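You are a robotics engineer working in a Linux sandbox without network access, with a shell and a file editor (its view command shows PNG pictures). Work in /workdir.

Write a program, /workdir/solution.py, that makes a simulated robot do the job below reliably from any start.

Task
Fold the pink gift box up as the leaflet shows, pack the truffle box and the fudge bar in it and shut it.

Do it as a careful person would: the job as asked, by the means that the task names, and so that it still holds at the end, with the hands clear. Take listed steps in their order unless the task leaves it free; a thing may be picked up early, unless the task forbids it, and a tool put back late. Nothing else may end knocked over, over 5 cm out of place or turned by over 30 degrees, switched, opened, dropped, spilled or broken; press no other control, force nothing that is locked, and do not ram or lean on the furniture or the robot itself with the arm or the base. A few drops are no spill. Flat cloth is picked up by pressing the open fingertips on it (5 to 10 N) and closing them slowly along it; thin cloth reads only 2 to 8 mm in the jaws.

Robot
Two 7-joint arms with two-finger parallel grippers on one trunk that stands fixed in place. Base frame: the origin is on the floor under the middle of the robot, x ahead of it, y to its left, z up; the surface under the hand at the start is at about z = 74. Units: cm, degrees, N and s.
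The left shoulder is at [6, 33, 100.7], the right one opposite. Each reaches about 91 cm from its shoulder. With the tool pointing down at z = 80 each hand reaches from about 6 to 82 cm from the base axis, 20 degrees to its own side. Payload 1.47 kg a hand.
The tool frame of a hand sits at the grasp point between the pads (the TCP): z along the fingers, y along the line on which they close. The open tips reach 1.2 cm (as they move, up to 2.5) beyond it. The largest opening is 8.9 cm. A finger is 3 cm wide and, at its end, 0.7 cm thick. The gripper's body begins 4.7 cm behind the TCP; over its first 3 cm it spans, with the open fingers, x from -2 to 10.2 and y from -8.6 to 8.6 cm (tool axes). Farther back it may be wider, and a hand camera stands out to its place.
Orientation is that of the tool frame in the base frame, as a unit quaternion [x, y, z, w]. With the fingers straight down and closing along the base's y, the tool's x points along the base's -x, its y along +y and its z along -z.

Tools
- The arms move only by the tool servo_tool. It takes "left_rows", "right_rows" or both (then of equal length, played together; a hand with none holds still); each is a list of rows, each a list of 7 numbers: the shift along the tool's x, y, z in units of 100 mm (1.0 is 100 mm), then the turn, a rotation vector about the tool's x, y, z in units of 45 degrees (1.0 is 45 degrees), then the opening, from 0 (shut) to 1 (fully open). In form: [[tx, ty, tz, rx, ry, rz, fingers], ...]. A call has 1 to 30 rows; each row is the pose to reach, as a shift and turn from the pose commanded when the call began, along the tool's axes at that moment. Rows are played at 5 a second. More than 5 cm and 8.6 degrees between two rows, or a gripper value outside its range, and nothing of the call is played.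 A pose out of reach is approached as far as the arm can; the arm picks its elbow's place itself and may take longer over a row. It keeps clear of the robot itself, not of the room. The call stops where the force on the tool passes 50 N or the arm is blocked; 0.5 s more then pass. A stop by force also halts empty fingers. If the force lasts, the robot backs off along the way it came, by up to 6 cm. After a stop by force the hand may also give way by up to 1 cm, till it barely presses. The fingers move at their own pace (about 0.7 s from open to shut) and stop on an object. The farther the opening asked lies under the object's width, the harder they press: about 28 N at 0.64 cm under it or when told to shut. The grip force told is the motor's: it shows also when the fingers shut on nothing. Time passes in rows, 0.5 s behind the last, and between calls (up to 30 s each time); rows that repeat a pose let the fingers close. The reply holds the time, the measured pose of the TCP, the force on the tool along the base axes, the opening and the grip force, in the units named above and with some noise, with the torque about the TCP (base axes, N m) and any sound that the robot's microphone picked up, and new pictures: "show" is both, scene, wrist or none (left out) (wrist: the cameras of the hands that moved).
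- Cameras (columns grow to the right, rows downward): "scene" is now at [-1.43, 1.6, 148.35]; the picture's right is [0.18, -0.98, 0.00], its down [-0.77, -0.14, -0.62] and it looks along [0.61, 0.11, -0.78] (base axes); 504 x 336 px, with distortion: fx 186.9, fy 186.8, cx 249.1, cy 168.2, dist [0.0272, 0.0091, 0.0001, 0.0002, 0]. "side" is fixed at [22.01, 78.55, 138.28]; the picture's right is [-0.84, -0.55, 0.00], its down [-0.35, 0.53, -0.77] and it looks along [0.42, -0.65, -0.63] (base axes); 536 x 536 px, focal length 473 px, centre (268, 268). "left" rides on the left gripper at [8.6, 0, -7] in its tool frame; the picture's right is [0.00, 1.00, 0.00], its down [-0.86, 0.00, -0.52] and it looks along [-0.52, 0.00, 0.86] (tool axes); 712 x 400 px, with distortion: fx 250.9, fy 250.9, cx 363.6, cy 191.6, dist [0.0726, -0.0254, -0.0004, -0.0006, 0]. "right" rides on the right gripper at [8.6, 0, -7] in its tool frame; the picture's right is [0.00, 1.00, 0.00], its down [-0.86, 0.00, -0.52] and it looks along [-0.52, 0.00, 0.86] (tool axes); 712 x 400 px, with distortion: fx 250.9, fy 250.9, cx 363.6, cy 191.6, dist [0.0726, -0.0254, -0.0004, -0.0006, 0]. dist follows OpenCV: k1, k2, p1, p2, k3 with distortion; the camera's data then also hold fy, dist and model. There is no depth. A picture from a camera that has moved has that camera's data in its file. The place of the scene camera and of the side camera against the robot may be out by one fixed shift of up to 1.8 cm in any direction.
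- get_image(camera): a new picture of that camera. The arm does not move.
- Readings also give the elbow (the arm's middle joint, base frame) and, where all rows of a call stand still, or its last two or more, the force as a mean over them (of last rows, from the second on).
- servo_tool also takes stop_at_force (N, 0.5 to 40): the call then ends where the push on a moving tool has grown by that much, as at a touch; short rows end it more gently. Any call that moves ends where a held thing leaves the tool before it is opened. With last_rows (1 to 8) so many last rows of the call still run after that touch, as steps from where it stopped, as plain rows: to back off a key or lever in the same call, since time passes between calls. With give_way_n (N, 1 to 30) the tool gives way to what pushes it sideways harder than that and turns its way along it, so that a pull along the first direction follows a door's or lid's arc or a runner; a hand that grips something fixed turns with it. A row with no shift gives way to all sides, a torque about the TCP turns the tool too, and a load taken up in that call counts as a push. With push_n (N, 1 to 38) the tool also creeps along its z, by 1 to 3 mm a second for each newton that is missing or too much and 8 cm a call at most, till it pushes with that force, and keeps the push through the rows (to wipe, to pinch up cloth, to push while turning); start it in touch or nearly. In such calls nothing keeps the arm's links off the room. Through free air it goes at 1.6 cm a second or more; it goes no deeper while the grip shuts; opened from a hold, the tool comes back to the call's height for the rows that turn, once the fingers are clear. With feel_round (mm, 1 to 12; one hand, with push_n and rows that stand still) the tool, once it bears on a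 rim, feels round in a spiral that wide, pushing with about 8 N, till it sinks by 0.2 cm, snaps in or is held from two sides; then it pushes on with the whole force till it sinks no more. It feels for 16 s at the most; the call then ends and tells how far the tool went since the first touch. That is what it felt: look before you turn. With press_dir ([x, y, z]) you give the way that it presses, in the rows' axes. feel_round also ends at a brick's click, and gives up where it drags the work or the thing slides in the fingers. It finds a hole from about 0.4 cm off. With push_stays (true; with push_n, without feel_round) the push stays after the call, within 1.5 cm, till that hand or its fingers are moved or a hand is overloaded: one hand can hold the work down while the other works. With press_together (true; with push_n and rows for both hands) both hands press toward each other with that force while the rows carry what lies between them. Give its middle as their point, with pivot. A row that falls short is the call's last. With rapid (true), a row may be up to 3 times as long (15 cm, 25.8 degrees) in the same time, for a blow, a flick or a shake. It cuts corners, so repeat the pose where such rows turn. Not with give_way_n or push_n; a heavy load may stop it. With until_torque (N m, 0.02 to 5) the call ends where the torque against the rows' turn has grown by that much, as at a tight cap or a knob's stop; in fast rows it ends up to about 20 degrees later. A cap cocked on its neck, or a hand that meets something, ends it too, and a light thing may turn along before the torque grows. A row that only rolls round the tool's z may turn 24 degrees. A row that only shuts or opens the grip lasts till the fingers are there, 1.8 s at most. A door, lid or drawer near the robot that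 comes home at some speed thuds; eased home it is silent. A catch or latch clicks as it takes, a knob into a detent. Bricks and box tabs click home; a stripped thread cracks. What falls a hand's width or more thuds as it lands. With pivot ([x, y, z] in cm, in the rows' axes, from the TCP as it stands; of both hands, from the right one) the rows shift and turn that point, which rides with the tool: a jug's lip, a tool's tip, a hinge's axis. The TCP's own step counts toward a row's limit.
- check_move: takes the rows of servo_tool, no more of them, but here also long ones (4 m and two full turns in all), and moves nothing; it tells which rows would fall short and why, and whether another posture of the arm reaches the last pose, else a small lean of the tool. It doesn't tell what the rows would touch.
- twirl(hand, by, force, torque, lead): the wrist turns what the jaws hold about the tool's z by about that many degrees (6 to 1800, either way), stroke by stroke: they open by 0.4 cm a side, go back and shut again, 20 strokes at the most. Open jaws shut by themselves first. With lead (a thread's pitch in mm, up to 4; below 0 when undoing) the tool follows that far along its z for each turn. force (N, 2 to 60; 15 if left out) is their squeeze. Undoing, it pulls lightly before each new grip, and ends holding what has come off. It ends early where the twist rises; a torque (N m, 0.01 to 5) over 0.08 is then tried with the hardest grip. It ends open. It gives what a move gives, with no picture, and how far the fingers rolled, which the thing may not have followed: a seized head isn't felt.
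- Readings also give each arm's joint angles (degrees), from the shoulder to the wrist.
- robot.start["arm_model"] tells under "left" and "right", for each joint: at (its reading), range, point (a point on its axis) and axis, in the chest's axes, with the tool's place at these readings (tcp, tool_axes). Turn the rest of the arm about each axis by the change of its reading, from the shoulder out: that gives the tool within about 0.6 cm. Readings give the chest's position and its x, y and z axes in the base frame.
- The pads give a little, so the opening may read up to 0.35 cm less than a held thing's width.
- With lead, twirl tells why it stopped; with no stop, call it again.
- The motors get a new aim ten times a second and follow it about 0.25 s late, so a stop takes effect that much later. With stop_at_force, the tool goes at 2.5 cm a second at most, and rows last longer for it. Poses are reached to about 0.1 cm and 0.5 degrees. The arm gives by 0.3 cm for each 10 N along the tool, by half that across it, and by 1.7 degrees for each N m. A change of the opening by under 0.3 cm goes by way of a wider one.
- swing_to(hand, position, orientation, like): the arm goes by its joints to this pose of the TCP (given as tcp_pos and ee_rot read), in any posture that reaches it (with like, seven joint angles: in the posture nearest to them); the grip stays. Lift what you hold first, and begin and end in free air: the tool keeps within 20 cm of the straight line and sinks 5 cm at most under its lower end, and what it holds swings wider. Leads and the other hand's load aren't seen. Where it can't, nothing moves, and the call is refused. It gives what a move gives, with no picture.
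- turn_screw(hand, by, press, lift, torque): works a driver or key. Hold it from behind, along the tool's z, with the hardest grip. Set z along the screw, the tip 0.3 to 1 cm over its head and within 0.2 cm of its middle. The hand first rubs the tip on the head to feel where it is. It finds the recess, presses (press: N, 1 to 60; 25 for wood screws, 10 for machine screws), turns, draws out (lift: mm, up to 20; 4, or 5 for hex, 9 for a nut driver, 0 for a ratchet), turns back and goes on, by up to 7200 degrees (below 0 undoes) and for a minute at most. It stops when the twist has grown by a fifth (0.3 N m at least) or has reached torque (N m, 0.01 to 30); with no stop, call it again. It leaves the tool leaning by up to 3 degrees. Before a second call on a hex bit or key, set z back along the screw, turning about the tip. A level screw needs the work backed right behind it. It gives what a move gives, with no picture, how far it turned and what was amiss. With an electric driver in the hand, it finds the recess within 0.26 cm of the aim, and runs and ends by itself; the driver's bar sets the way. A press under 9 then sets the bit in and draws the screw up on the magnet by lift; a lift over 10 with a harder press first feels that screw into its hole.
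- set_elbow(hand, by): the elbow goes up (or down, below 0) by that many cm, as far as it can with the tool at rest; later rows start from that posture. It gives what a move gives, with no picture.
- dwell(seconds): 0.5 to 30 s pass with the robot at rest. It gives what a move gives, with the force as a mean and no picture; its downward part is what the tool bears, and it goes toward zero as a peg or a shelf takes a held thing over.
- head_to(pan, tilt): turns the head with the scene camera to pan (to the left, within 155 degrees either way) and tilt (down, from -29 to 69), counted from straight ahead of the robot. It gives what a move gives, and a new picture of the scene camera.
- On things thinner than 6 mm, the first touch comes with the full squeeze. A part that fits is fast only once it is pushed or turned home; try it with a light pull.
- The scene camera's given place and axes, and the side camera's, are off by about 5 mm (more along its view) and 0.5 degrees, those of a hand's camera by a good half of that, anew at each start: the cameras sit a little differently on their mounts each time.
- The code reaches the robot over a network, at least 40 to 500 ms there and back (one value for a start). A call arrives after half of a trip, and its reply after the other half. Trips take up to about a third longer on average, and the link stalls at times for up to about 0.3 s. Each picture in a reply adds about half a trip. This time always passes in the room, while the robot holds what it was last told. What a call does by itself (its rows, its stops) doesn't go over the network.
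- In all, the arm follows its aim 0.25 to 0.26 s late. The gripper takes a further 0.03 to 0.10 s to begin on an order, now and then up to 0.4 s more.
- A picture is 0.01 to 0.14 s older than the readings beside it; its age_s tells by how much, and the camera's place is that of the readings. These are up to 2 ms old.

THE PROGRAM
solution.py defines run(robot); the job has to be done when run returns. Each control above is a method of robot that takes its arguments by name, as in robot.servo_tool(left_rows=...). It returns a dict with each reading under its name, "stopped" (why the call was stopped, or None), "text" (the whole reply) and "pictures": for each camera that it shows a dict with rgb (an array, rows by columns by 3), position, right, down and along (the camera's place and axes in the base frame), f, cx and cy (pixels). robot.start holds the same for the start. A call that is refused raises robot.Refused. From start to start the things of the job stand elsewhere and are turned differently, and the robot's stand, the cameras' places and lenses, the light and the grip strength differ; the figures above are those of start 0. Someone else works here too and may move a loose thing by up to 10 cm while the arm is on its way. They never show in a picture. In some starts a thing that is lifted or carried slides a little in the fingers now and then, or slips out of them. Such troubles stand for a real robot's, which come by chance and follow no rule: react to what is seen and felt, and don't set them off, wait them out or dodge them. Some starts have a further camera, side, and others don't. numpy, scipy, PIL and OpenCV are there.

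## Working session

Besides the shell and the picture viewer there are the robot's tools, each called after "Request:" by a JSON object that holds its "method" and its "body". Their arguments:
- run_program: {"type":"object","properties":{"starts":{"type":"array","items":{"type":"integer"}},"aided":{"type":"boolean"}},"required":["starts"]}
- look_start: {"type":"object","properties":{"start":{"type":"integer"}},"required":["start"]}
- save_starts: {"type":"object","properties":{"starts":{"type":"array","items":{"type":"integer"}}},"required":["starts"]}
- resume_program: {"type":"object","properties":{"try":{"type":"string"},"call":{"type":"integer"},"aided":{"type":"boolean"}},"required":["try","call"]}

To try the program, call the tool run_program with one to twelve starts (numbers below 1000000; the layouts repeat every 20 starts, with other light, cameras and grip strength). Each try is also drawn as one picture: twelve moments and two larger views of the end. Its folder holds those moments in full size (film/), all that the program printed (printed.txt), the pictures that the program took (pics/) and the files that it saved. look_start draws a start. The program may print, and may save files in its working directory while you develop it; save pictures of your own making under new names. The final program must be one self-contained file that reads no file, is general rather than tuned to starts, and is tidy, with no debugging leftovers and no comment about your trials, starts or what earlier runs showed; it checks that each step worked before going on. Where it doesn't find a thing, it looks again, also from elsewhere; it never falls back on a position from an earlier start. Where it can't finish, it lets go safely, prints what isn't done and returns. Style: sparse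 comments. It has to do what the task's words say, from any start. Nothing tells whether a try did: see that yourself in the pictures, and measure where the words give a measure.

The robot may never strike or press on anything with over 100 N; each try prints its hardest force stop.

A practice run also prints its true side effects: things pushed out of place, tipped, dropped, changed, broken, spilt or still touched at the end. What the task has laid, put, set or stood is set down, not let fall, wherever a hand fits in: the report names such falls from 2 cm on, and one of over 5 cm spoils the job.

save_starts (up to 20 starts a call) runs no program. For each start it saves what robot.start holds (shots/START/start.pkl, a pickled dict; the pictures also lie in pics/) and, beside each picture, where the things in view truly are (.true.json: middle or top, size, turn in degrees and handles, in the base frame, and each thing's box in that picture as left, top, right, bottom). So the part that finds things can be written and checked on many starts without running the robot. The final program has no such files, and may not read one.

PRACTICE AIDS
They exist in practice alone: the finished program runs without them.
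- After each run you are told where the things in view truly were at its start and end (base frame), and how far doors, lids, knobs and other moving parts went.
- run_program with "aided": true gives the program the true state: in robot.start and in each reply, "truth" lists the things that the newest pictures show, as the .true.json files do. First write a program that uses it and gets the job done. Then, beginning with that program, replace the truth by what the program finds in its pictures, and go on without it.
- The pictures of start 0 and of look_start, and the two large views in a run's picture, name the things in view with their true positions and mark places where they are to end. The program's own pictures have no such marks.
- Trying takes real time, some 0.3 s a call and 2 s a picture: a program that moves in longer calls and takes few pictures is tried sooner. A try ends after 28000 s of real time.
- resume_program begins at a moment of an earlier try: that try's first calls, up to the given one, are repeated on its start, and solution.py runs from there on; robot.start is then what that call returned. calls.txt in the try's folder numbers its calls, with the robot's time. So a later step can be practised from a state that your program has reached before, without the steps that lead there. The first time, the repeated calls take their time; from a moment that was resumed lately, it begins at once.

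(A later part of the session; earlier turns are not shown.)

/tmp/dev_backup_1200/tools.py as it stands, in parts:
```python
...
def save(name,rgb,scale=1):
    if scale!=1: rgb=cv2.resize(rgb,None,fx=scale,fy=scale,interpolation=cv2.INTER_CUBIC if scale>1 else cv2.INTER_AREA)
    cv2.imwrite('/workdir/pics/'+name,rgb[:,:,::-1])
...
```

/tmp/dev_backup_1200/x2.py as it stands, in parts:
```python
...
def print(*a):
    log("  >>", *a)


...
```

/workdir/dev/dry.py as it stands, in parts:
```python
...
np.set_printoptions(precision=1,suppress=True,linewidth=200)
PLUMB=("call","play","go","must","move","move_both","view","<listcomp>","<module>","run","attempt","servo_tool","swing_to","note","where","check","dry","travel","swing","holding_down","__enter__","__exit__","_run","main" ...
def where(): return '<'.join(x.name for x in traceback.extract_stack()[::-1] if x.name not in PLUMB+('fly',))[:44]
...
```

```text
truly, parts that move: pink gift box right front ear turns from 90 (shut) to 0 (open) degrees: -0 at the start, -61.9 to 165.7 on the way, 89.6 at the end; pink gift box right inner wall turns from 90 (shut) to 0 (open) degrees: 0 at the start, 0 to 109.7 on the way, 96.9 at the end; pink gift box right outer wall turns from 90 (shut) to 0 (open) degrees: 0 at the start, 0 to 90.8 on the way, 89.6 at the end; pink gift box right wall top turns from 90 (shut) to 0 (open) degrees: 0 at the start, 0 to 97.4 on the way, 82.4 at the end; pink gift box front wall turns from 90 (shut) to 0 (open) degrees: 0 at the start, 0 to 156.6 on the way, 87.3 at the end; pink gift box right back ear turns from 90 (shut) to 0 (open) degrees: 0 at the start, -2.3 to 133.8 on the way, 89.6 at the end; pink gift box right lid wing turns from 90 (shut) to 0 (open) degrees: 0 at the start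, 0 to 89.6 on the way, 89 at the end; pink gift box back wall turns from 90 (shut) to 0 (open) degrees: -0 at the start, -0 to 136.5 on the way, 91.2 at the end
The box is folded, packed and shut.

start 106: the program ran to its end; ended at 852 s after 421 calls; force stops 0; side effects: none; picture: runs/070_start106/film.png
truly, at the start (base frame, cm): pink gift box middle [63.5, 28.6, 74.1], turned 25.0 degrees; truffle box middle [78.1, -1.0, 76.1], turned 127.0 degrees; pink gift box inside top [63.3, 28.9, 74.3], turned 25.0 degrees; fudge bar middle [69.8, -8.2, 76.1], turned 134.0 degrees; pink gift box left back ear middle [47.2, 31.7, 74.1], turned to 0.0 degrees (shut 90.0, open 0.0); pink gift box left inner wall middle [44.5, 19.8, 74.1], turned to 0.0 degrees (shut 90.0, open 0.0); pink gift box left wall top middle [47.6, 21.2, 74.1], turned to 0.0 degrees (shut 90.0, open 0.0); pink gift box left outer wall middle [50.8, 22.7, 74.1], turned to 0.0 degrees (shut 90.0, open 0.0); pink gift box left lid wing middle [44.3, 41.3, 74.1], turned to 0.0 degrees (shut 90.0, open 0.0); pink gift box left front ear middle [55.3, 14.1, 74.1], turned to -0.0 degrees (shut 90.0, open 0.0); pink gift box back wall middle [59.4, 37.5, 74.1], turned to -0.0 degrees (shut 90.0, open 0.0); pink gift box lid middle [55.3, 46.2, 74.1], turned to 0.0 degrees (shut 90.0, open 0.0); pink gift box front wall middle [67.6, 19.7, 74.1], turned to 0.0 degrees (shut 90.0, open 0.0); pink gift box tuck flap middle [51.4, 54.6, 74.1], turned to -0.0 degrees (shut 90.0, open 0.0); marble slab middle [73.9, -4.6, 74.6], turned 131.0 degrees; pink gift box right back ear middle [71.7, 43.0, 74.1], turned to 0.0 degrees (shut 90.0, open 0.0)
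truly, at the end (base frame, cm): pink gift box middle [51.6, 13.3, 74.1], turned -74.0 degrees; truffle box middle [50.8, 16.3, 75.2], turned -163.0 degrees; fudge bar middle [52.7, 10.4, 75.2], turned -164.0 degrees; pink gift box left wall top middle [48.7, 23.4, 80.5], turned to 79.9 degrees (shut 90.0, open 0.0); pink gift box right wall top middle [54.5, 3.2, 80.5], turned to 81.2 degrees (shut 90.0, open 0.0); pink gift box right front ear middle [50.8, 2.1, 77.3], turned to 89.6 degrees (shut 90.0, open 0.0); pink gift box left outer wall middle [48.6, 23.7, 77.3], turned to 89.6 degrees (shut 90.0, open 0.0); pink gift box left back ear middle [52.1, 24.4, 77.1], turned to 89.6 degrees (shut 90.0, open 0.0); pink gift box left lid wing middle [48.8, 22.6, 77.9], turned to 89.1 degrees (shut 90.0, open 0.0); pink gift box left inner wall middle [48.8, 23.0, 77.5], turned to 99.3 degrees (shut 90.0, open 0.0); pink gift box left front ear middle [45.0, 22.3, 77.3], turned to 89.6 degrees (shut 90.0, open 0.0); pink gift box right outer wall middle [54.6, 2.9, 77.3], turned to 89.6 degrees (shut 90.0, open 0.0); pink gift box right lid wing middle [54.2, 3.9, 77.9], turned to 89.0 degrees (shut 90.0, open 0.0); pink gift box right inner wall middle [54.4, 3.5, 77.5], turned to 98.1 degrees (shut 90.0, open 0.0); pink gift box right back ear middle [57.9, 4.2, 77.1], turned to 89.6 degrees (shut 90.0, open 0.0); pink gift box lid middle [51.6, 13.3, 80.2], turned to 90.9 degrees (shut 90.0, open 0.0)
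truly, parts that move: pink gift box left back ear turns from 90 (shut) to 0 (open) degrees: 0 at the start, -2.4 to 134 on the way, 89.6 at the end; pink gift box left inner wall turns from 90 (shut) to 0 (open) degrees: 0 at the start, 0 to 110.2 on the way, 99.3 at the end; pink gift box left wall top turns from 90 (shut) to 0 (open) degrees: 0 at the start, -0.3 to 91.4 on the way, 79.9 at the end; pink gift box left outer wall turns from 90 (shut) to 0 (open) degrees: 0 at the start, -1.4 to 90.4 on the way, 89.6 at the end; pink gift box left lid wing turns from 90 (shut) to 0 (open) degrees: 0 at the start, -0.4 to 89.3 on the way, 89.1 at the end; pink gift box left front ear turns from 90 (shut) to 0 (open) degrees: -0 at the start, -54.3 to 163 on the way, 89.6 at the end; pink gift box back wall turns from 90 (shut) to 0 (open) degrees: -0 at the start, -0 to 136.5 on the way, 91.2 at the end; pink gift box lid turns from 90 (shut) to 0 (open) degrees: 0 at the start, -1.3 to 90.9 on the way, 90.9 at the end
The box is folded, packed and shut.

start 111: the program ran to its end; ended at 719 s after 336 calls; force stops 0; side effects: none; picture: runs/070_start111/film.png
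truly, at the start (base frame, cm): pink gift box middle [48.2, 10.4, 74.1], turned -4.0 degrees; truffle box middle [60.8, -27.7, 76.1], turned 5.0 degrees; pink gift box inside top [48.3, 10.8, 74.3], turned -4.0 degrees; fudge bar middle [59.3, -16.9, 76.1], turned 11.0 degrees; pink gift box back wall middle [48.9, 20.1, 74.1], turned to -0.0 degrees (shut 90.0, open 0.0); pink gift box left outer wall middle [34.3, 11.3, 74.1], turned to -0.0 degrees (shut 90.0, open 0.0); pink gift box left back ear middle [35.5, 20.9, 74.1], turned to 0.0 degrees (shut 90.0, open 0.0); pink gift box left wall top middle [30.8, 11.6, 74.1], turned to -0.0 degrees (shut 90.0, open 0.0); pink gift box front wall middle [47.6, 0.6, 74.1], turned to 0.0 degrees (shut 90.0, open 0.0); pink gift box left front ear middle [34.1, 1.6, 74.1], turned to -0.0 degrees (shut 90.0, open 0.0); pink gift box lid middle [49.6, 29.8, 74.1], turned to 0.0 degrees (shut 90.0, open 0.0); pink gift box left inner wall middle [27.4, 11.8, 74.1], turned to -0.0 degrees (shut 90.0, open 0.0); pink gift box left lid wing middle [37.6, 30.7, 74.1], turned to 0.0 degrees (shut 90.0, open 0.0); pink gift box right outer wall middle [62.2, 9.4, 74.1], turned to 0.0 degrees (shut 90.0, open 0.0); pink gift box right back ear middle [62.4, 19.1, 74.1], turned to 0.0 degrees (shut 90.0, open 0.0); marble slab middle [60.1, -22.3, 74.6], turned 8.0 degrees
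truly, at the end (base frame, cm): pink gift box middle [51.6, 13.2, 74.1], turned -74.0 degrees; truffle box middle [50.6, 16.3, 75.2], turned 16.0 degrees; pink gift box inside top [52.0, 13.3, 74.3], turned -74.0 degrees; fudge bar middle [52.4, 10.4, 75.2], turned 16.0 degrees; pink gift box left wall top middle [48.7, 23.3, 80.5], turned to 79.1 degrees (shut 90.0, open 0.0); pink gift box right wall top middle [54.5, 3.1, 80.4], turned to 92.3 degrees (shut 90.0, open 0.0); pink gift box right front ear middle [50.8, 2.0, 77.3], turned to 89.6 degrees (shut 90.0, open 0.0); pink gift box left outer wall middle [48.6, 23.6, 77.3], turned to 89.7 degrees (shut 90.0, open 0.0); pink gift box left back ear middle [52.1, 24.3, 77.1], turned to 89.6 degrees (shut 90.0, open 0.0); pink gift box left lid wing middle [48.8, 22.5, 77.9], turned to 89.0 degrees (shut 90.0, open 0.0); pink gift box left inner wall middle [48.8, 22.9, 77.5], turned to 100.2 degrees (shut 90.0, open 0.0); pink gift box right outer wall middle [54.6, 2.8, 77.3], turned to 89.6 degrees (shut 90.0, open 0.0); pink gift box right lid wing middle [54.2, 3.8, 77.9], turned to 89.0 degrees (shut 90.0, open 0.0); pink gift box right inner wall middle [54.4, 3.5, 77.3], turned to 87.0 degrees (shut 90.0, open 0.0); pink gift box left front ear middle [45.0, 22.2, 77.3], turned to 89.6 degrees (shut 90.0, open 0.0); marble slab middle [60.1, -22.3, 74.6], turned 8.0 degrees
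truly, parts that move: pink gift box back wall turns from 90 (shut) to 0 (open) degrees: -0 at the start, -0 to 136.4 on the way, 91.2 at the end; pink gift box left outer wall turns from 90 (shut) to 0 (open) degrees: -0 at the start, -0.9 to 90.4 on the way, 89.7 at the end; pink gift box left back ear turns from 90 (shut) to 0 (open) degrees: 0 at the start, -2.3 to 135.4 on the way, 89.6 at the end; pink gift box left wall top turns from 90 (shut) to 0 (open) degrees: -0 at the start, -0.2 to 90.4 on the way, 79.1 at the end; pink gift box front wall turns from 90 (shut) to 0 (open) degrees: 0 at the start, 0 to 159 on the way, 87.2 at the end; pink gift box left front ear turns from 90 (shut) to 0 (open) degrees: -0 at the start, -70.4 to 163.2 on the way, 89.6 at the end; pink gift box lid turns from 90 (shut) to 0 (open) degrees: 0 at the start, -0.1 to 90.9 on the way, 90.9 at the end; pink gift box left inner wall turns from 90 (shut) to 0 (open) degrees: -0 at the start, -0 to 109.3 on the way, 100.2 at the end
The box is folded, packed and shut.

start 112: the program ran to its end; ended at 760 s after 342 calls; force stops 0; side effects: none; picture: runs/070_start112/film.png
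truly, at the start (base frame, cm): pink gift box middle [43.0, 17.3, 74.1], turned 8.0 degrees; truffle box middle [41.6, -28.4, 76.1], turned 84.0 degrees; pink gift box inside top [42.9, 17.7, 74.3], turned 8.0 degrees; fudge bar middle [30.6, -27.8, 76.1], turned 90.0 degrees; pink gift box front wall middle [44.3, 7.6, 74.1], turned to 0.0 degrees (shut 90.0, open 0.0); pink gift box back wall middle [41.6, 27.1, 74.1], turned to -0.0 degrees (shut 90.0, open 0.0); pink gift box right outer wall middle [56.8, 19.2, 74.1], turned to 0.0 degrees (shut 90.0, open 0.0); pink gift box right front ear middle [57.6, 9.6, 74.1], turned to -0.0 degrees (shut 90.0, open 0.0); pink gift box left outer wall middle [29.1, 15.4, 74.1], turned to 0.0 degrees (shut 90.0, open 0.0); pink gift box left front ear middle [30.9, 5.9, 74.1], turned to -0.0 degrees (shut 90.0, open 0.0); pink gift box right wall top middle [60.3, 19.7, 74.1], turned to 0.0 degrees (shut 90.0, open 0.0); pink gift box right back ear middle [55.0, 28.8, 74.1], turned to 0.0 degrees (shut 90.0, open 0.0); pink gift box left wall top middle [25.6, 14.9, 74.1], turned to 0.0 degrees (shut 90.0, open 0.0); pink gift box left back ear middle [28.3, 25.1, 74.1], turned to 0.0 degrees (shut 90.0, open 0.0); marble slab middle [36.1, -28.1, 74.6], turned 87.0 degrees; pink gift box right inner wall middle [63.7, 20.2, 74.1], turned to 0.0 degrees (shut 90.0, open 0.0)
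truly, at the end (base frame, cm): pink gift box middle [51.3, 13.3, 74.1], turned -75.0 degrees; truffle box middle [50.7, 16.5, 75.2], turned -165.0 degrees; pink gift box inside top [51.7, 13.4, 74.3], turned -75.0 degrees; fudge bar middle [52.2, 10.4, 75.2], turned -165.0 degrees; pink gift box left wall top middle [48.6, 23.5, 80.5], turned to 80.7 degrees (shut 90.0, open 0.0); pink gift box right wall top middle [54.0, 3.1, 80.5], turned to 82.1 degrees (shut 90.0, open 0.0); pink gift box right front ear middle [50.3, 2.1, 77.3], turned to 89.6 degrees (shut 90.0, open 0.0); pink gift box left outer wall middle [48.6, 23.8, 77.3], turned to 89.6 degrees (shut 90.0, open 0.0); pink gift box left back ear middle [52.1, 24.4, 77.1], turned to 89.6 degrees (shut 90.0, open 0.0); pink gift box left lid wing middle [48.8, 22.7, 77.9], turned to 89.0 degrees (shut 90.0, open 0.0); pink gift box left inner wall middle [48.7, 23.1, 77.5], turned to 98.5 degrees (shut 90.0, open 0.0); pink gift box right outer wall middle [54.1, 2.8, 77.3], turned to 89.6 degrees (shut 90.0, open 0.0); pink gift box left front ear middle [44.9, 22.5, 77.3], turned to 89.6 degrees (shut 90.0, open 0.0); pink gift box right lid wing middle [53.8, 3.9, 77.9], turned to 89.0 degrees (shut 90.0, open 0.0); pink gift box right inner wall middle [54.0, 3.5, 77.4], turned to 97.2 degrees (shut 90.0, open 0.0); pink gift box right back ear middle [57.5, 4.1, 77.1], turned to 89.6 degrees (shut 90.0, open 0.0)
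truly, parts that move: pink gift box front wall turns from 90 (shut) to 0 (open) degrees: 0 at the start, 0 to 158 on the way, 86.9 at the end; pink gift box back wall turns from 90 (shut) to 0 (open) degrees: -0 at the start, -0 to 136.1 on the way, 91.2 at the end; pink gift box right outer wall turns from 90 (shut) to 0 (open) degrees: 0 at the start, 0 to 90.7 on the way, 89.6 at the end; pink gift box right front ear turns from 90 (shut) to 0 (open) degrees: -0 at the start, -66.3 to 161.4 on the way, 89.6 at the end; pink gift box left outer wall turns from 90 (shut) to 0 (open) degrees: 0 at the start, -1 to 90.7 on the way, 89.6 at the end; pink gift box left front ear turns from 90 (shut) to 0 (open) degrees: -0 at the start, -66.3 to 167.2 on the way, 89.6 at the end; pink gift box right wall top turns from 90 (shut) to 0 (open) degrees: 0 at the start, 0 to 98.5 on the way, 82.1 at the end; pink gift box right back ear turns from 90 (shut) to 0 (open) degrees: 0 at the start, -2 to 134.9 on the way, 89.6 at the end
The box is folded, packed and shut.

start 114: the program ran to its end; ended at 843 s after 386 calls; force stops 0; side effects: none; picture: runs/070_start114/film.png
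truly, at the start (base frame, cm): pink gift box middle [46.5, 26.8, 74.1], turned -115.0 degrees; truffle box middle [48.3, -12.8, 76.1], turned 172.0 degrees; pink gift box inside top [46.9, 26.6, 74.3], turned -115.0 degrees; fudge bar middle [47.3, -23.8, 76.1], turned 178.0 degrees; pink gift box front wall middle [37.6, 30.9, 74.1], turned to 0.0 degrees (shut 90.0, open 0.0); marble slab middle [47.8, -18.3, 74.6], turned 175.0 degrees; pink gift box right inner wall middle [37.7, 7.8, 74.1], turned to 0.0 degrees (shut 90.0, open 0.0); pink gift box left front ear middle [43.4, 43.1, 74.1], turned to -0.0 degrees (shut 90.0, open 0.0); pink gift box right wall top middle [39.2, 10.9, 74.1], turned to 0.0 degrees (shut 90.0, open 0.0); pink gift box left outer wall middle [52.4, 39.5, 74.1], turned to 0.0 degrees (shut 90.0, open 0.0); pink gift box right front ear middle [32.1, 18.6, 74.1], turned to -0.0 degrees (shut 90.0, open 0.0); pink gift box back wall middle [55.4, 22.7, 74.1], turned to -0.0 degrees (shut 90.0, open 0.0); pink gift box right outer wall middle [40.6, 14.1, 74.1], turned to 0.0 degrees (shut 90.0, open 0.0); pink gift box right back ear middle [49.6, 10.5, 74.1], turned to 0.0 degrees (shut 90.0, open 0.0); pink gift box left wall top middle [53.8, 42.6, 74.1], turned to 0.0 degrees (shut 90.0, open 0.0); pink gift box left back ear middle [60.9, 35.0, 74.1], turned to 0.0 degrees (shut 90.0, open 0.0)
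truly, at the end (base frame, cm): pink gift box middle [51.6, 12.8, 74.1], turned -74.0 degrees; truffle box middle [51.6, 16.0, 75.2], turned 16.0 degrees; pink gift box inside top [52.0, 12.9, 74.3], turned -74.0 degrees; fudge bar middle [52.8, 9.8, 75.2], turned -164.0 degrees; marble slab middle [47.8, -18.3, 74.6], turned 175.0 degrees; pink gift box left wall top middle [48.7, 22.9, 80.5], turned to 79.8 degrees (shut 90.0, open 0.0); pink gift box right wall top middle [54.4, 2.6, 80.5], turned to 83.1 degrees (shut 90.0, open 0.0); pink gift box right front ear middle [50.8, 1.6, 77.3], turned to 89.6 degrees (shut 90.0, open 0.0); pink gift box left outer wall middle [48.6, 23.2, 77.3], turned to 89.6 degrees (shut 90.0, open 0.0); pink gift box left back ear middle [52.2, 23.9, 77.1], turned to 89.6 degrees (shut 90.0, open 0.0); pink gift box left lid wing middle [48.9, 22.1, 77.9], turned to 89.0 degrees (shut 90.0, open 0.0); pink gift box left inner wall middle [48.8, 22.5, 77.5], turned to 99.4 degrees (shut 90.0, open 0.0); pink gift box right outer wall middle [54.5, 2.3, 77.3], turned to 89.6 degrees (shut 90.0, open 0.0); pink gift box right lid wing middle [54.2, 3.4, 77.9], turned to 89.0 degrees (shut 90.0, open 0.0); pink gift box left front ear middle [45.1, 21.8, 77.3], turned to 89.6 degrees (shut 90.0, open 0.0); pink gift box right inner wall middle [54.3, 3.0, 77.4], turned to 96.2 degrees (shut 90.0, open 0.0)
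truly, parts that move: pink gift box front wall turns from 90 (shut) to 0 (open) degrees: 0 at the start, 0 to 158.5 on the way, 87.3 at the end; pink gift box right inner wall turns from 90 (shut) to 0 (open) degrees: 0 at the start, 0 to 107.6 on the way, 96.2 at the end; pink gift box left front ear turns from 90 (shut) to 0 (open) degrees: -0 at the start, -68.9 to 164.7 on the way, 89.6 at the end; pink gift box right wall top turns from 90 (shut) to 0 (open) degrees: 0 at the start, 0 to 98.5 on the way, 83.1 at the end; pink gift box left outer wall turns from 90 (shut) to 0 (open) degrees: 0 at the start, -0.1 to 90.5 on the way, 89.6 at the end; pink gift box right front ear turns from 90 (shut) to 0 (open) degrees: -0 at the start, -68.9 to 166.2 on the way, 89.6 at the end; pink gift box back wall turns from 90 (shut) to 0 (open) degrees: -0 at the start, -0 to 136.5 on the way, 91.2 at the end; pink gift box right outer wall turns from 90 (shut) to 0 (open) degrees: 0 at the start, 0 to 90.5 on the way, 89.6 at the end
The box is folded, packed and shut.

start 116: the program ran to its end; ended at 780 s after 355 calls; force stops 0; side effects: none; picture: runs/070_start116/film.png
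truly, at the start (base frame, cm): pink gift box middle [39.5, 12.0, 74.1], turned -55.0 degrees; truffle box middle [55.5, -29.9, 76.1], turned 146.0 degrees; pink gift box inside top [39.8, 12.2, 74.3], turned -55.0 degrees; fudge bar middle [49.8, -39.3, 76.1], turned 152.0 degrees; pink gift box right outer wall middle [47.6, 0.6, 74.1], turned to 0.0 degrees (shut 90.0, open 0.0); pink gift box back wall middle [47.5, 17.7, 74.1], turned to -0.0 degrees (shut 90.0, open 0.0); pink gift box right back ear middle [55.2, 6.6, 74.1], turned to 0.0 degrees (shut 90.0, open 0.0); pink gift box right wall top middle [49.6, -2.3, 74.1], turned to 0.0 degrees (shut 90.0, open 0.0); pink gift box front wall middle [31.5, 6.4, 74.1], turned to 0.0 degrees (shut 90.0, open 0.0); pink gift box right front ear middle [39.4, -4.6, 74.1], turned to -0.0 degrees (shut 90.0, open 0.0); pink gift box right inner wall middle [51.6, -5.1, 74.1], turned to 0.0 degrees (shut 90.0, open 0.0); pink gift box lid middle [55.4, 23.3, 74.1], turned to 0.0 degrees (shut 90.0, open 0.0); pink gift box right lid wing middle [62.5, 13.5, 74.1], turned to 0.0 degrees (shut 90.0, open 0.0); pink gift box left outer wall middle [31.4, 23.4, 74.1], turned to 0.0 degrees (shut 90.0, open 0.0); pink gift box left back ear middle [39.6, 28.6, 74.1], turned to 0.0 degrees (shut 90.0, open 0.0); pink gift box left front ear middle [23.8, 17.4, 74.1], turned to -0.0 degrees (shut 90.0, open 0.0)
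truly, at the end (base frame, cm): pink gift box middle [51.1, 12.9, 74.1], turned -74.0 degrees; truffle box middle [50.8, 16.2, 75.2], turned 17.0 degrees; pink gift box inside top [51.5, 13.0, 74.3], turned -74.0 degrees; fudge bar middle [52.6, 10.2, 75.2], turned -164.0 degrees; pink gift box left wall top middle [48.2, 23.0, 80.5], turned to 79.1 degrees (shut 90.0, open 0.0); pink gift box right wall top middle [54.0, 2.8, 80.5], turned to 81.3 degrees (shut 90.0, open 0.0); pink gift box right front ear middle [50.4, 1.8, 77.3], turned to 89.6 degrees (shut 90.0, open 0.0); pink gift box left outer wall middle [48.1, 23.3, 77.3], turned to 89.7 degrees (shut 90.0, open 0.0); pink gift box left back ear middle [51.7, 24.0, 77.1], turned to 89.6 degrees (shut 90.0, open 0.0); pink gift box left lid wing middle [48.4, 22.3, 77.9], turned to 89.0 degrees (shut 90.0, open 0.0); pink gift box left inner wall middle [48.3, 22.7, 77.5], turned to 100.2 degrees (shut 90.0, open 0.0); pink gift box right outer wall middle [54.1, 2.5, 77.3], turned to 89.6 degrees (shut 90.0, open 0.0); pink gift box left front ear middle [44.6, 22.0, 77.3], turned to 89.6 degrees (shut 90.0, open 0.0); pink gift box right lid wing middle [53.7, 3.5, 77.9], turned to 89.0 degrees (shut 90.0, open 0.0); pink gift box right inner wall middle [53.9, 3.2, 77.4], turned to 97.9 degrees (shut 90.0, open 0.0); pink gift box right back ear middle [57.5, 3.8, 77.1], turned to 89.6 degrees (shut 90.0, open 0.0)
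truly, parts that move: pink gift box right outer wall turns from 90 (shut) to 0 (open) degrees: 0 at the start, 0 to 90.4 on the way, 89.6 at the end; pink gift box back wall turns from 90 (shut) to 0 (open) degrees: -0 at the start, -0 to 135.7 on the way, 91.2 at the end; pink gift box right back ear turns from 90 (shut) to 0 (open) degrees: 0 at the start, -1.6 to 136.5 on the way, 89.6 at the end; pink gift box right wall top turns from 90 (shut) to 0 (open) degrees: 0 at the start, 0 to 98.9 on the way, 81.3 at the end; pink gift box front wall turns from 90 (shut) to 0 (open) degrees: 0 at the start, 0 to 158.9 on the way, 87.5 at the end; pink gift box right front ear turns from 90 (shut) to 0 (open) degrees: -0 at the start, -70.2 to 164.1 on the way, 89.6 at the end; pink gift box right inner wall turns from 90 (shut) to 0 (open) degrees: 0 at the start, 0 to 109.2 on the way, 97.9 at the end; pink gift box lid turns from 90 (shut) to 0 (open) degrees: 0 at the start, -1.9 to 90.9 on the way, 90.9 at the end
The box is folded, packed and shut.

start 117: the program ran to its end; ended at 680 s after 352 calls; force stops 0; side effects: none; picture: runs/070_start117/film.png
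truly, at the start (base frame, cm): pink gift box middle [51.3, 15.0, 74.1], turned 9.0 degrees; truffle box middle [47.3, -14.4, 76.1], turned -72.0 degrees; pink gift box inside top [51.2, 15.4, 74.3], turned 9.0 degrees; fudge bar middle [57.6, -10.5, 76.1], turned -66.0 degrees; marble slab middle [52.5, -12.5, 74.6], turned -69.0 degrees; pink gift box lid middle [48.3, 34.2, 74.1], turned to 0.0 degrees (shut 90.0, open 0.0); pink gift box back wall middle [49.8, 24.7, 74.1], turned to -0.0 degrees (shut 90.0, open 0.0); pink gift box right lid wing middle [60.2, 36.2, 74.1], turned to 0.0 degrees (shut 90.0, open 0.0); pink gift box tuck flap middle [46.9, 43.4, 74.1], turned to -0.0 degrees (shut 90.0, open 0.0); pink gift box left lid wing middle [36.3, 32.5, 74.1], turned to 0.0 degrees (shut 90.0, open 0.0); pink gift box right back ear middle [63.1, 26.6, 74.1], turned to 0.0 degrees (shut 90.0, open 0.0); pink gift box left back ear middle [36.5, 22.5, 74.1], turned to 0.0 degrees (shut 90.0, open 0.0); pink gift box right outer wall middle [65.1, 17.1, 74.1], turned to 0.0 degrees (shut 90.0, open 0.0); pink gift box front wall middle [52.8, 5.3, 74.1], turned to 0.0 degrees (shut 90.0, open 0.0); pink gift box left outer wall middle [37.4, 12.9, 74.1], turned to 0.0 degrees (shut 90.0, open 0.0); pink gift box right wall top middle [68.5, 17.7, 74.1], turned to 0.0 degrees (shut 90.0, open 0.0)
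truly, at the end (base frame, cm): pink gift box middle [52.2, 14.9, 74.1], turned -74.0 degrees; truffle box middle [51.4, 18.1, 75.2], turned 16.0 degrees; pink gift box inside top [52.5, 15.0, 74.3], turned -74.0 degrees; fudge bar middle [53.2, 12.0, 75.2], turned 16.0 degrees; marble slab middle [52.5, -12.5, 74.6], turned -69.0 degrees; pink gift box left wall top middle [49.3, 25.0, 80.5], turned to 79.8 degrees (shut 90.0, open 0.0); pink gift box right wall top middle [55.1, 4.8, 80.5], turned to 82.9 degrees (shut 90.0, open 0.0); pink gift box right front ear middle [51.4, 3.7, 77.4], turned to 89.6 degrees (shut 90.0, open 0.0); pink gift box left outer wall middle [49.2, 25.3, 77.3], turned to 89.6 degrees (shut 90.0, open 0.0); pink gift box left back ear middle [52.7, 26.0, 77.1], turned to 89.6 degrees (shut 90.0, open 0.0); pink gift box left lid wing middle [49.4, 24.3, 77.9], turned to 89.1 degrees (shut 90.0, open 0.0); pink gift box left inner wall middle [49.4, 24.7, 77.5], turned to 99.4 degrees (shut 90.0, open 0.0); pink gift box right outer wall middle [55.2, 4.5, 77.3], turned to 89.6 degrees (shut 90.0, open 0.0); pink gift box left front ear middle [45.6, 23.9, 77.4], turned to 89.6 degrees (shut 90.0, open 0.0); pink gift box right lid wing middle [54.8, 5.5, 77.9], turned to 89.0 degrees (shut 90.0, open 0.0); pink gift box right inner wall middle [55.0, 5.2, 77.4], turned to 96.4 degrees (shut 90.0, open 0.0)
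truly, parts that move: pink gift box lid turns from 90 (shut) to 0 (open) degrees: 0 at the start, -0.3 to 90.9 on the way, 90.8 at the end; pink gift box back wall turns from 90 (shut) to 0 (open) degrees: -0 at the start, -0 to 136.3 on the way, 91.2 at the end; pink gift box right lid wing turns from 90 (shut) to 0 (open) degrees: 0 at the start, -0.1 to 89 on the way, 89 at the end; pink gift box tuck flap turns from 90 (shut) to 0 (open) degrees: -0 at the start, -0 to 97.9 on the way, 88.7 at the end; pink gift box left lid wing turns from 90 (shut) to 0 (open) degrees: 0 at the start, 0 to 89.6 on the way, 89.1 at the end; pink gift box right back ear turns from 90 (shut) to 0 (open) degrees: 0 at the start, -2.1 to 133.6 on the way, 89.6 at the end; pink gift box left back ear turns from 90 (shut) to 0 (open) degrees: 0 at the start, -2.1 to 136.4 on the way, 89.6 at the end; pink gift box right outer wall turns from 90 (shut) to 0 (open) degrees: 0 at the start, 0 to 90.8 on the way, 89.6 at the end
rolling the left wall in: the left hand was held up
The box is folded, packed and shut.

start 118: the program ran to its end; ended at 681 s after 355 calls; force stops 0; side effects: none; picture: runs/070_start118/film.png
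truly, at the start (base frame, cm): pink gift box middle [54.0, 12.5, 74.1], turned -107.0 degrees; truffle box middle [57.1, -30.4, 76.1], turned 51.0 degrees; pink gift box inside top [54.4, 12.4, 74.3], turned -107.0 degrees; fudge bar middle [48.2, -24.0, 76.1], turned 58.0 degrees; marble slab middle [52.7, -27.2, 74.6], turned 55.0 degrees; pink gift box front wall middle [44.7, 15.3, 74.1], turned to 0.0 degrees (shut 90.0, open 0.0); pink gift box left outer wall middle [58.1, 25.9, 74.1], turned to 0.0 degrees (shut 90.0, open 0.0); pink gift box left front ear middle [48.7, 28.2, 74.1], turned to -0.0 degrees (shut 90.0, open 0.0); pink gift box back wall middle [63.4, 9.6, 74.1], turned to -0.0 degrees (shut 90.0, open 0.0); pink gift box left wall top middle [59.1, 29.2, 74.1], turned to 0.0 degrees (shut 90.0, open 0.0); pink gift box left back ear middle [67.2, 22.6, 74.1], turned to 0.0 degrees (shut 90.0, open 0.0); pink gift box right outer wall middle [50.0, -0.9, 74.1], turned to 0.0 degrees (shut 90.0, open 0.0); pink gift box right front ear middle [40.9, 2.4, 74.1], turned to -0.0 degrees (shut 90.0, open 0.0); pink gift box right inner wall middle [48.0, -7.5, 74.1], turned to 0.0 degrees (shut 90.0, open 0.0); pink gift box left inner wall middle [60.1, 32.5, 74.1], turned to 0.0 degrees (shut 90.0, open 0.0); pink gift box right back ear middle [59.4, -3.2, 74.1], turned to 0.0 degrees (shut 90.0, open 0.0)
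truly, at the end (base frame, cm): pink gift box middle [51.6, 12.6, 74.1], turned -75.0 degrees; truffle box middle [50.9, 15.6, 75.2], turned -164.0 degrees; pink gift box inside top [52.0, 12.7, 74.3], turned -75.0 degrees; fudge bar middle [52.7, 9.7, 75.2], turned -164.0 degrees; pink gift box left wall top middle [48.8, 22.8, 80.5], turned to 79.3 degrees (shut 90.0, open 0.0); pink gift box right wall top middle [54.4, 2.5, 80.5], turned to 81.7 degrees (shut 90.0, open 0.0); pink gift box right front ear middle [50.7, 1.5, 77.3], turned to 89.6 degrees (shut 90.0, open 0.0); pink gift box left outer wall middle [48.7, 23.1, 77.3], turned to 89.7 degrees (shut 90.0, open 0.0); pink gift box left back ear middle [52.3, 23.7, 77.1], turned to 89.6 degrees (shut 90.0, open 0.0); pink gift box left lid wing middle [49.0, 22.0, 77.9], turned to 89.0 degrees (shut 90.0, open 0.0); pink gift box left inner wall middle [48.9, 22.4, 77.5], turned to 99.9 degrees (shut 90.0, open 0.0); pink gift box right outer wall middle [54.5, 2.2, 77.3], turned to 89.6 degrees (shut 90.0, open 0.0); pink gift box right lid wing middle [54.1, 3.2, 77.9], turned to 89.0 degrees (shut 90.0, open 0.0); pink gift box right inner wall middle [54.3, 2.9, 77.4], turned to 97.6 degrees (shut 90.0, open 0.0); pink gift box left front ear middle [45.2, 21.8, 77.3], turned to 89.6 degrees (shut 90.0, open 0.0); marble slab middle [52.7, -27.2, 74.6], turned 55.0 degrees
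truly, parts that move: pink gift box front wall turns from 90 (shut) to 0 (open) degrees: 0 at the start, 0 to 158.3 on the way, 87.9 at the end; pink gift box left outer wall turns from 90 (shut) to 0 (open) degrees: 0 at the start, -0.7 to 90.4 on the way, 89.7 at the end; pink gift box left front ear turns from 90 (shut) to 0 (open) degrees: -0 at the start, -68.5 to 165.3 on the way, 89.6 at the end; pink gift box back wall turns from 90 (shut) to 0 (open) degrees: -0 at the start, -0 to 136.6 on the way, 91.2 at the end; pink gift box left wall top turns from 90 (shut) to 0 (open) degrees: 0 at the start, -0.3 to 91.1 on the way, 79.3 at the end; pink gift box left back ear turns from 90 (shut) to 0 (open) degrees: 0 at the start, -2.4 to 135.8 on the way, 89.6 at the end; pink gift box right outer wall turns from 90 (shut) to 0 (open) degrees: 0 at the start, 0 to 90.4 on the way, 89.6 at the end; pink gift box right front ear turns from 90 (shut) to 0 (open) degrees: -0 at the start, -68.5 to 165.1 on the way, 89.6 at the end
The box is folded, packed and shut.
```

```bash
cd /workdir; cp solution.py /workdir/backup/solution_070.py; python3 - <<'EOF'
from PIL import Image
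import glob
im=Image.open('runs/070_start117/film.png'); print(im.size)
EOF
ls runs/070_start117 runs/070_start117/pics | tail -22; grep -n -i -E "stopped|out of reach|leant|thud|heard" runs/070_start117/trace.txt | cut -c1-220 | head -30; head -c 1200 runs/070_start117/trace.txt
```

```text
(1280, 1000)
358_left.json
358_left.png
359_right.json
359_right.png
360_scene.json
360_scene.png
362_left.json
362_left.png
363_right.json
363_right.png
376_left.json
376_left.png
377_right.json
377_right.png
379_left.json
379_left.png
380_right.json
380_right.png
394_left.json
394_left.png
395_right.json
395_right.pnggrep: runs/070_start117/trace.txt: No such file or directory
head: cannot open 'runs/070_start117/trace.txt' for reading: No such file or directory
```

View /workdir/runs/070_start117/film.png

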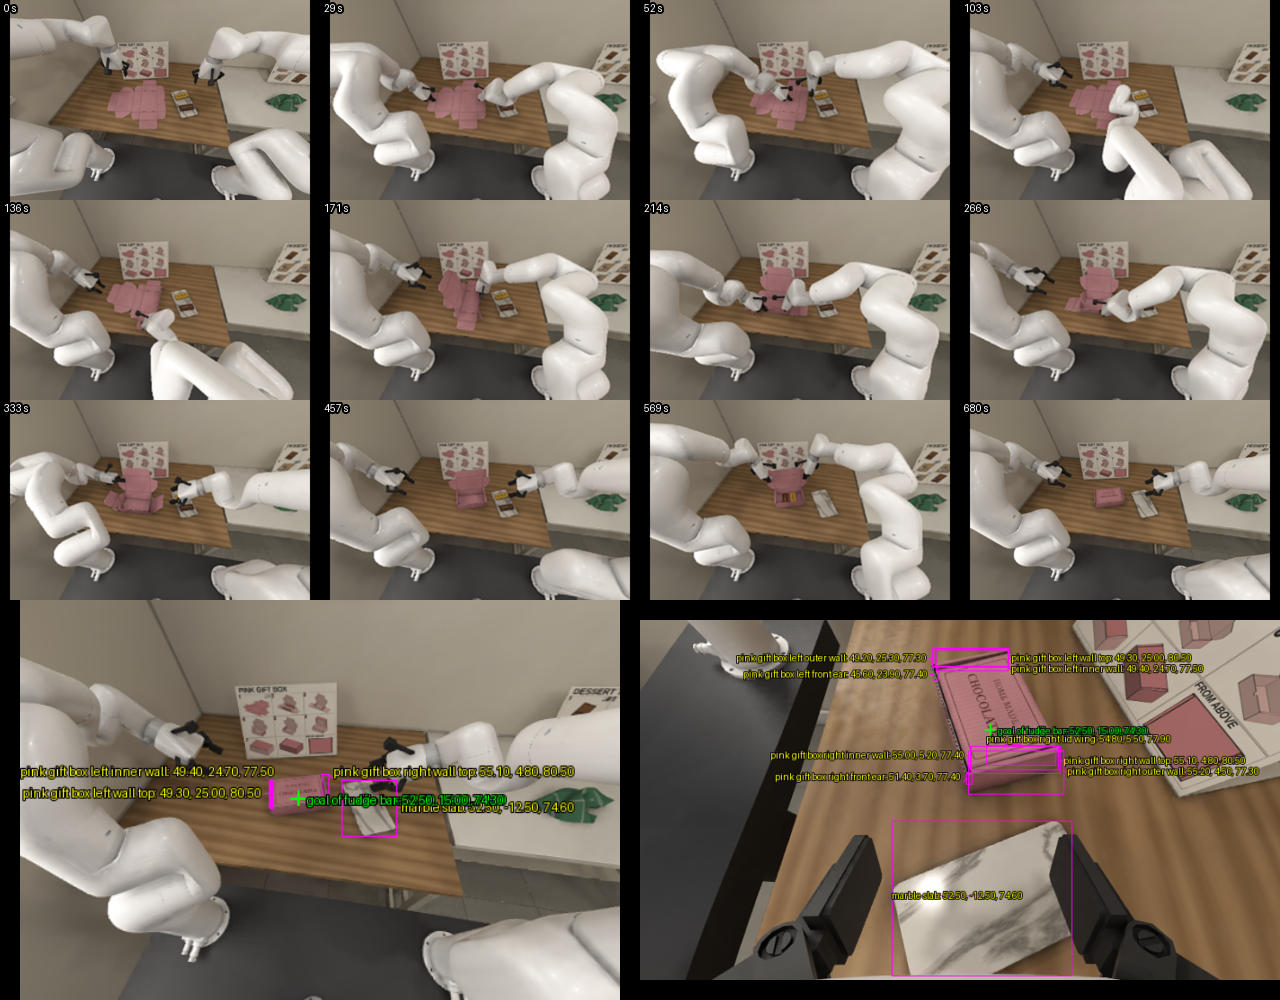

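```bash
cd /workdir; cat > dev/ends.py <<'EOF'
import sys,glob,os,json,numpy as np
from PIL import Image,ImageDraw
tiles=[]
for d in sorted(glob.glob('/workdir/runs/%s_*'%sys.argv[1])):
    for h in ('left','right'):
        f=sorted(glob.glob(d+'/pics/*_%s.png'%h),key=lambda p:int(os.path.basename(p).split('_')[0]))[-1]
        im=Image.open(f).convert('RGB'); a=np.log(np.asarray(im,float)+6); m=(a[...,0]+a[...,2]-2*a[...,1]>0.2)
        import cv2
        n,l,st,c=cv2.connectedComponentsWithStats(cv2.morphologyEx(np.uint8(m),cv2.MORPH_OPEN,np.ones((5,5))))
        st=st[1:];c=c[1:]; k=np.argmax(st[:,4]/(1+np.abs(c[:,0]-360)/60)); x,y=c[k]
        t=im.crop((int(x-110),int(y-95),int(x+110),int(y+95))).resize((300,259),Image.LANCZOS)
        ImageDraw.Draw(t).text((3,3),os.path.basename(d)[4:]+' '+h,fill='white'); tiles.append(t)
W=4; out=Image.new('RGB',(300*W,259*((len(tiles)+W-1)//W)))
for i,t in enumerate(tiles): out.paste(t,(300*(i%W),259*(i//W)))
out.save('/workdir/pics/ends_%s.png'%sys.argv[1])
EOF
python3 dev/ends.py 070; sed -n 225,275p runs/070_start117/calls.txt | tr '\n' ';' | sed 's/servo_tool/sv/g'; cat runs/070_start117/printed.txt; ls runs/070_start117
```

```text
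225 425.5 s sv;226 427.9 s swing_to;227 428.9 s sv;228 431.4 s sv;229 431.5 s get_image;230 431.6 s get_image;231 431.7 s get_image;232 436.5 s get_image;233 436.6 s get_image;234 439.4 s sv;235 439.4 s get_image;236 444.0 s sv;237 444.1 s get_image;238 444.2 s get_image;239 447.3 s sv;240 449.0 s sv;241 452.6 s sv;242 454.2 s sv;243 457.0 s sv;244 458.8 s sv;245 458.9 s get_image;246 458.9 s get_image;247 462.1 s sv;248 467.7 s swing_to;249 468.9 s sv;250 469.9 s sv;251 470.0 s get_image;252 471.2 s sv;253 471.3 s get_image;254 472.4 s sv;255 475.4 s sv;256 477.2 s sv;257 483.2 s sv;258 483.2 s get_image;259 487.4 s sv;260 489.5 s sv;261 491.8 s sv;262 491.9 s get_image;263 492.1 s get_image;264 495.0 s sv;265 498.6 s swing_to;266 499.6 s sv;267 499.6 s get_image;268 499.7 s get_image;269 502.0 s sv;270 502.1 s get_image;271 507.0 s sv;272 507.1 s get_image;273 507.2 s get_image;274 510.4 s sv;275 512.2 s sv;rolling the left wall in: the left hand was held up
The box is folded, packed and shut.
calls.txt
film
film.png
pics
printed.txt
solution.py
```

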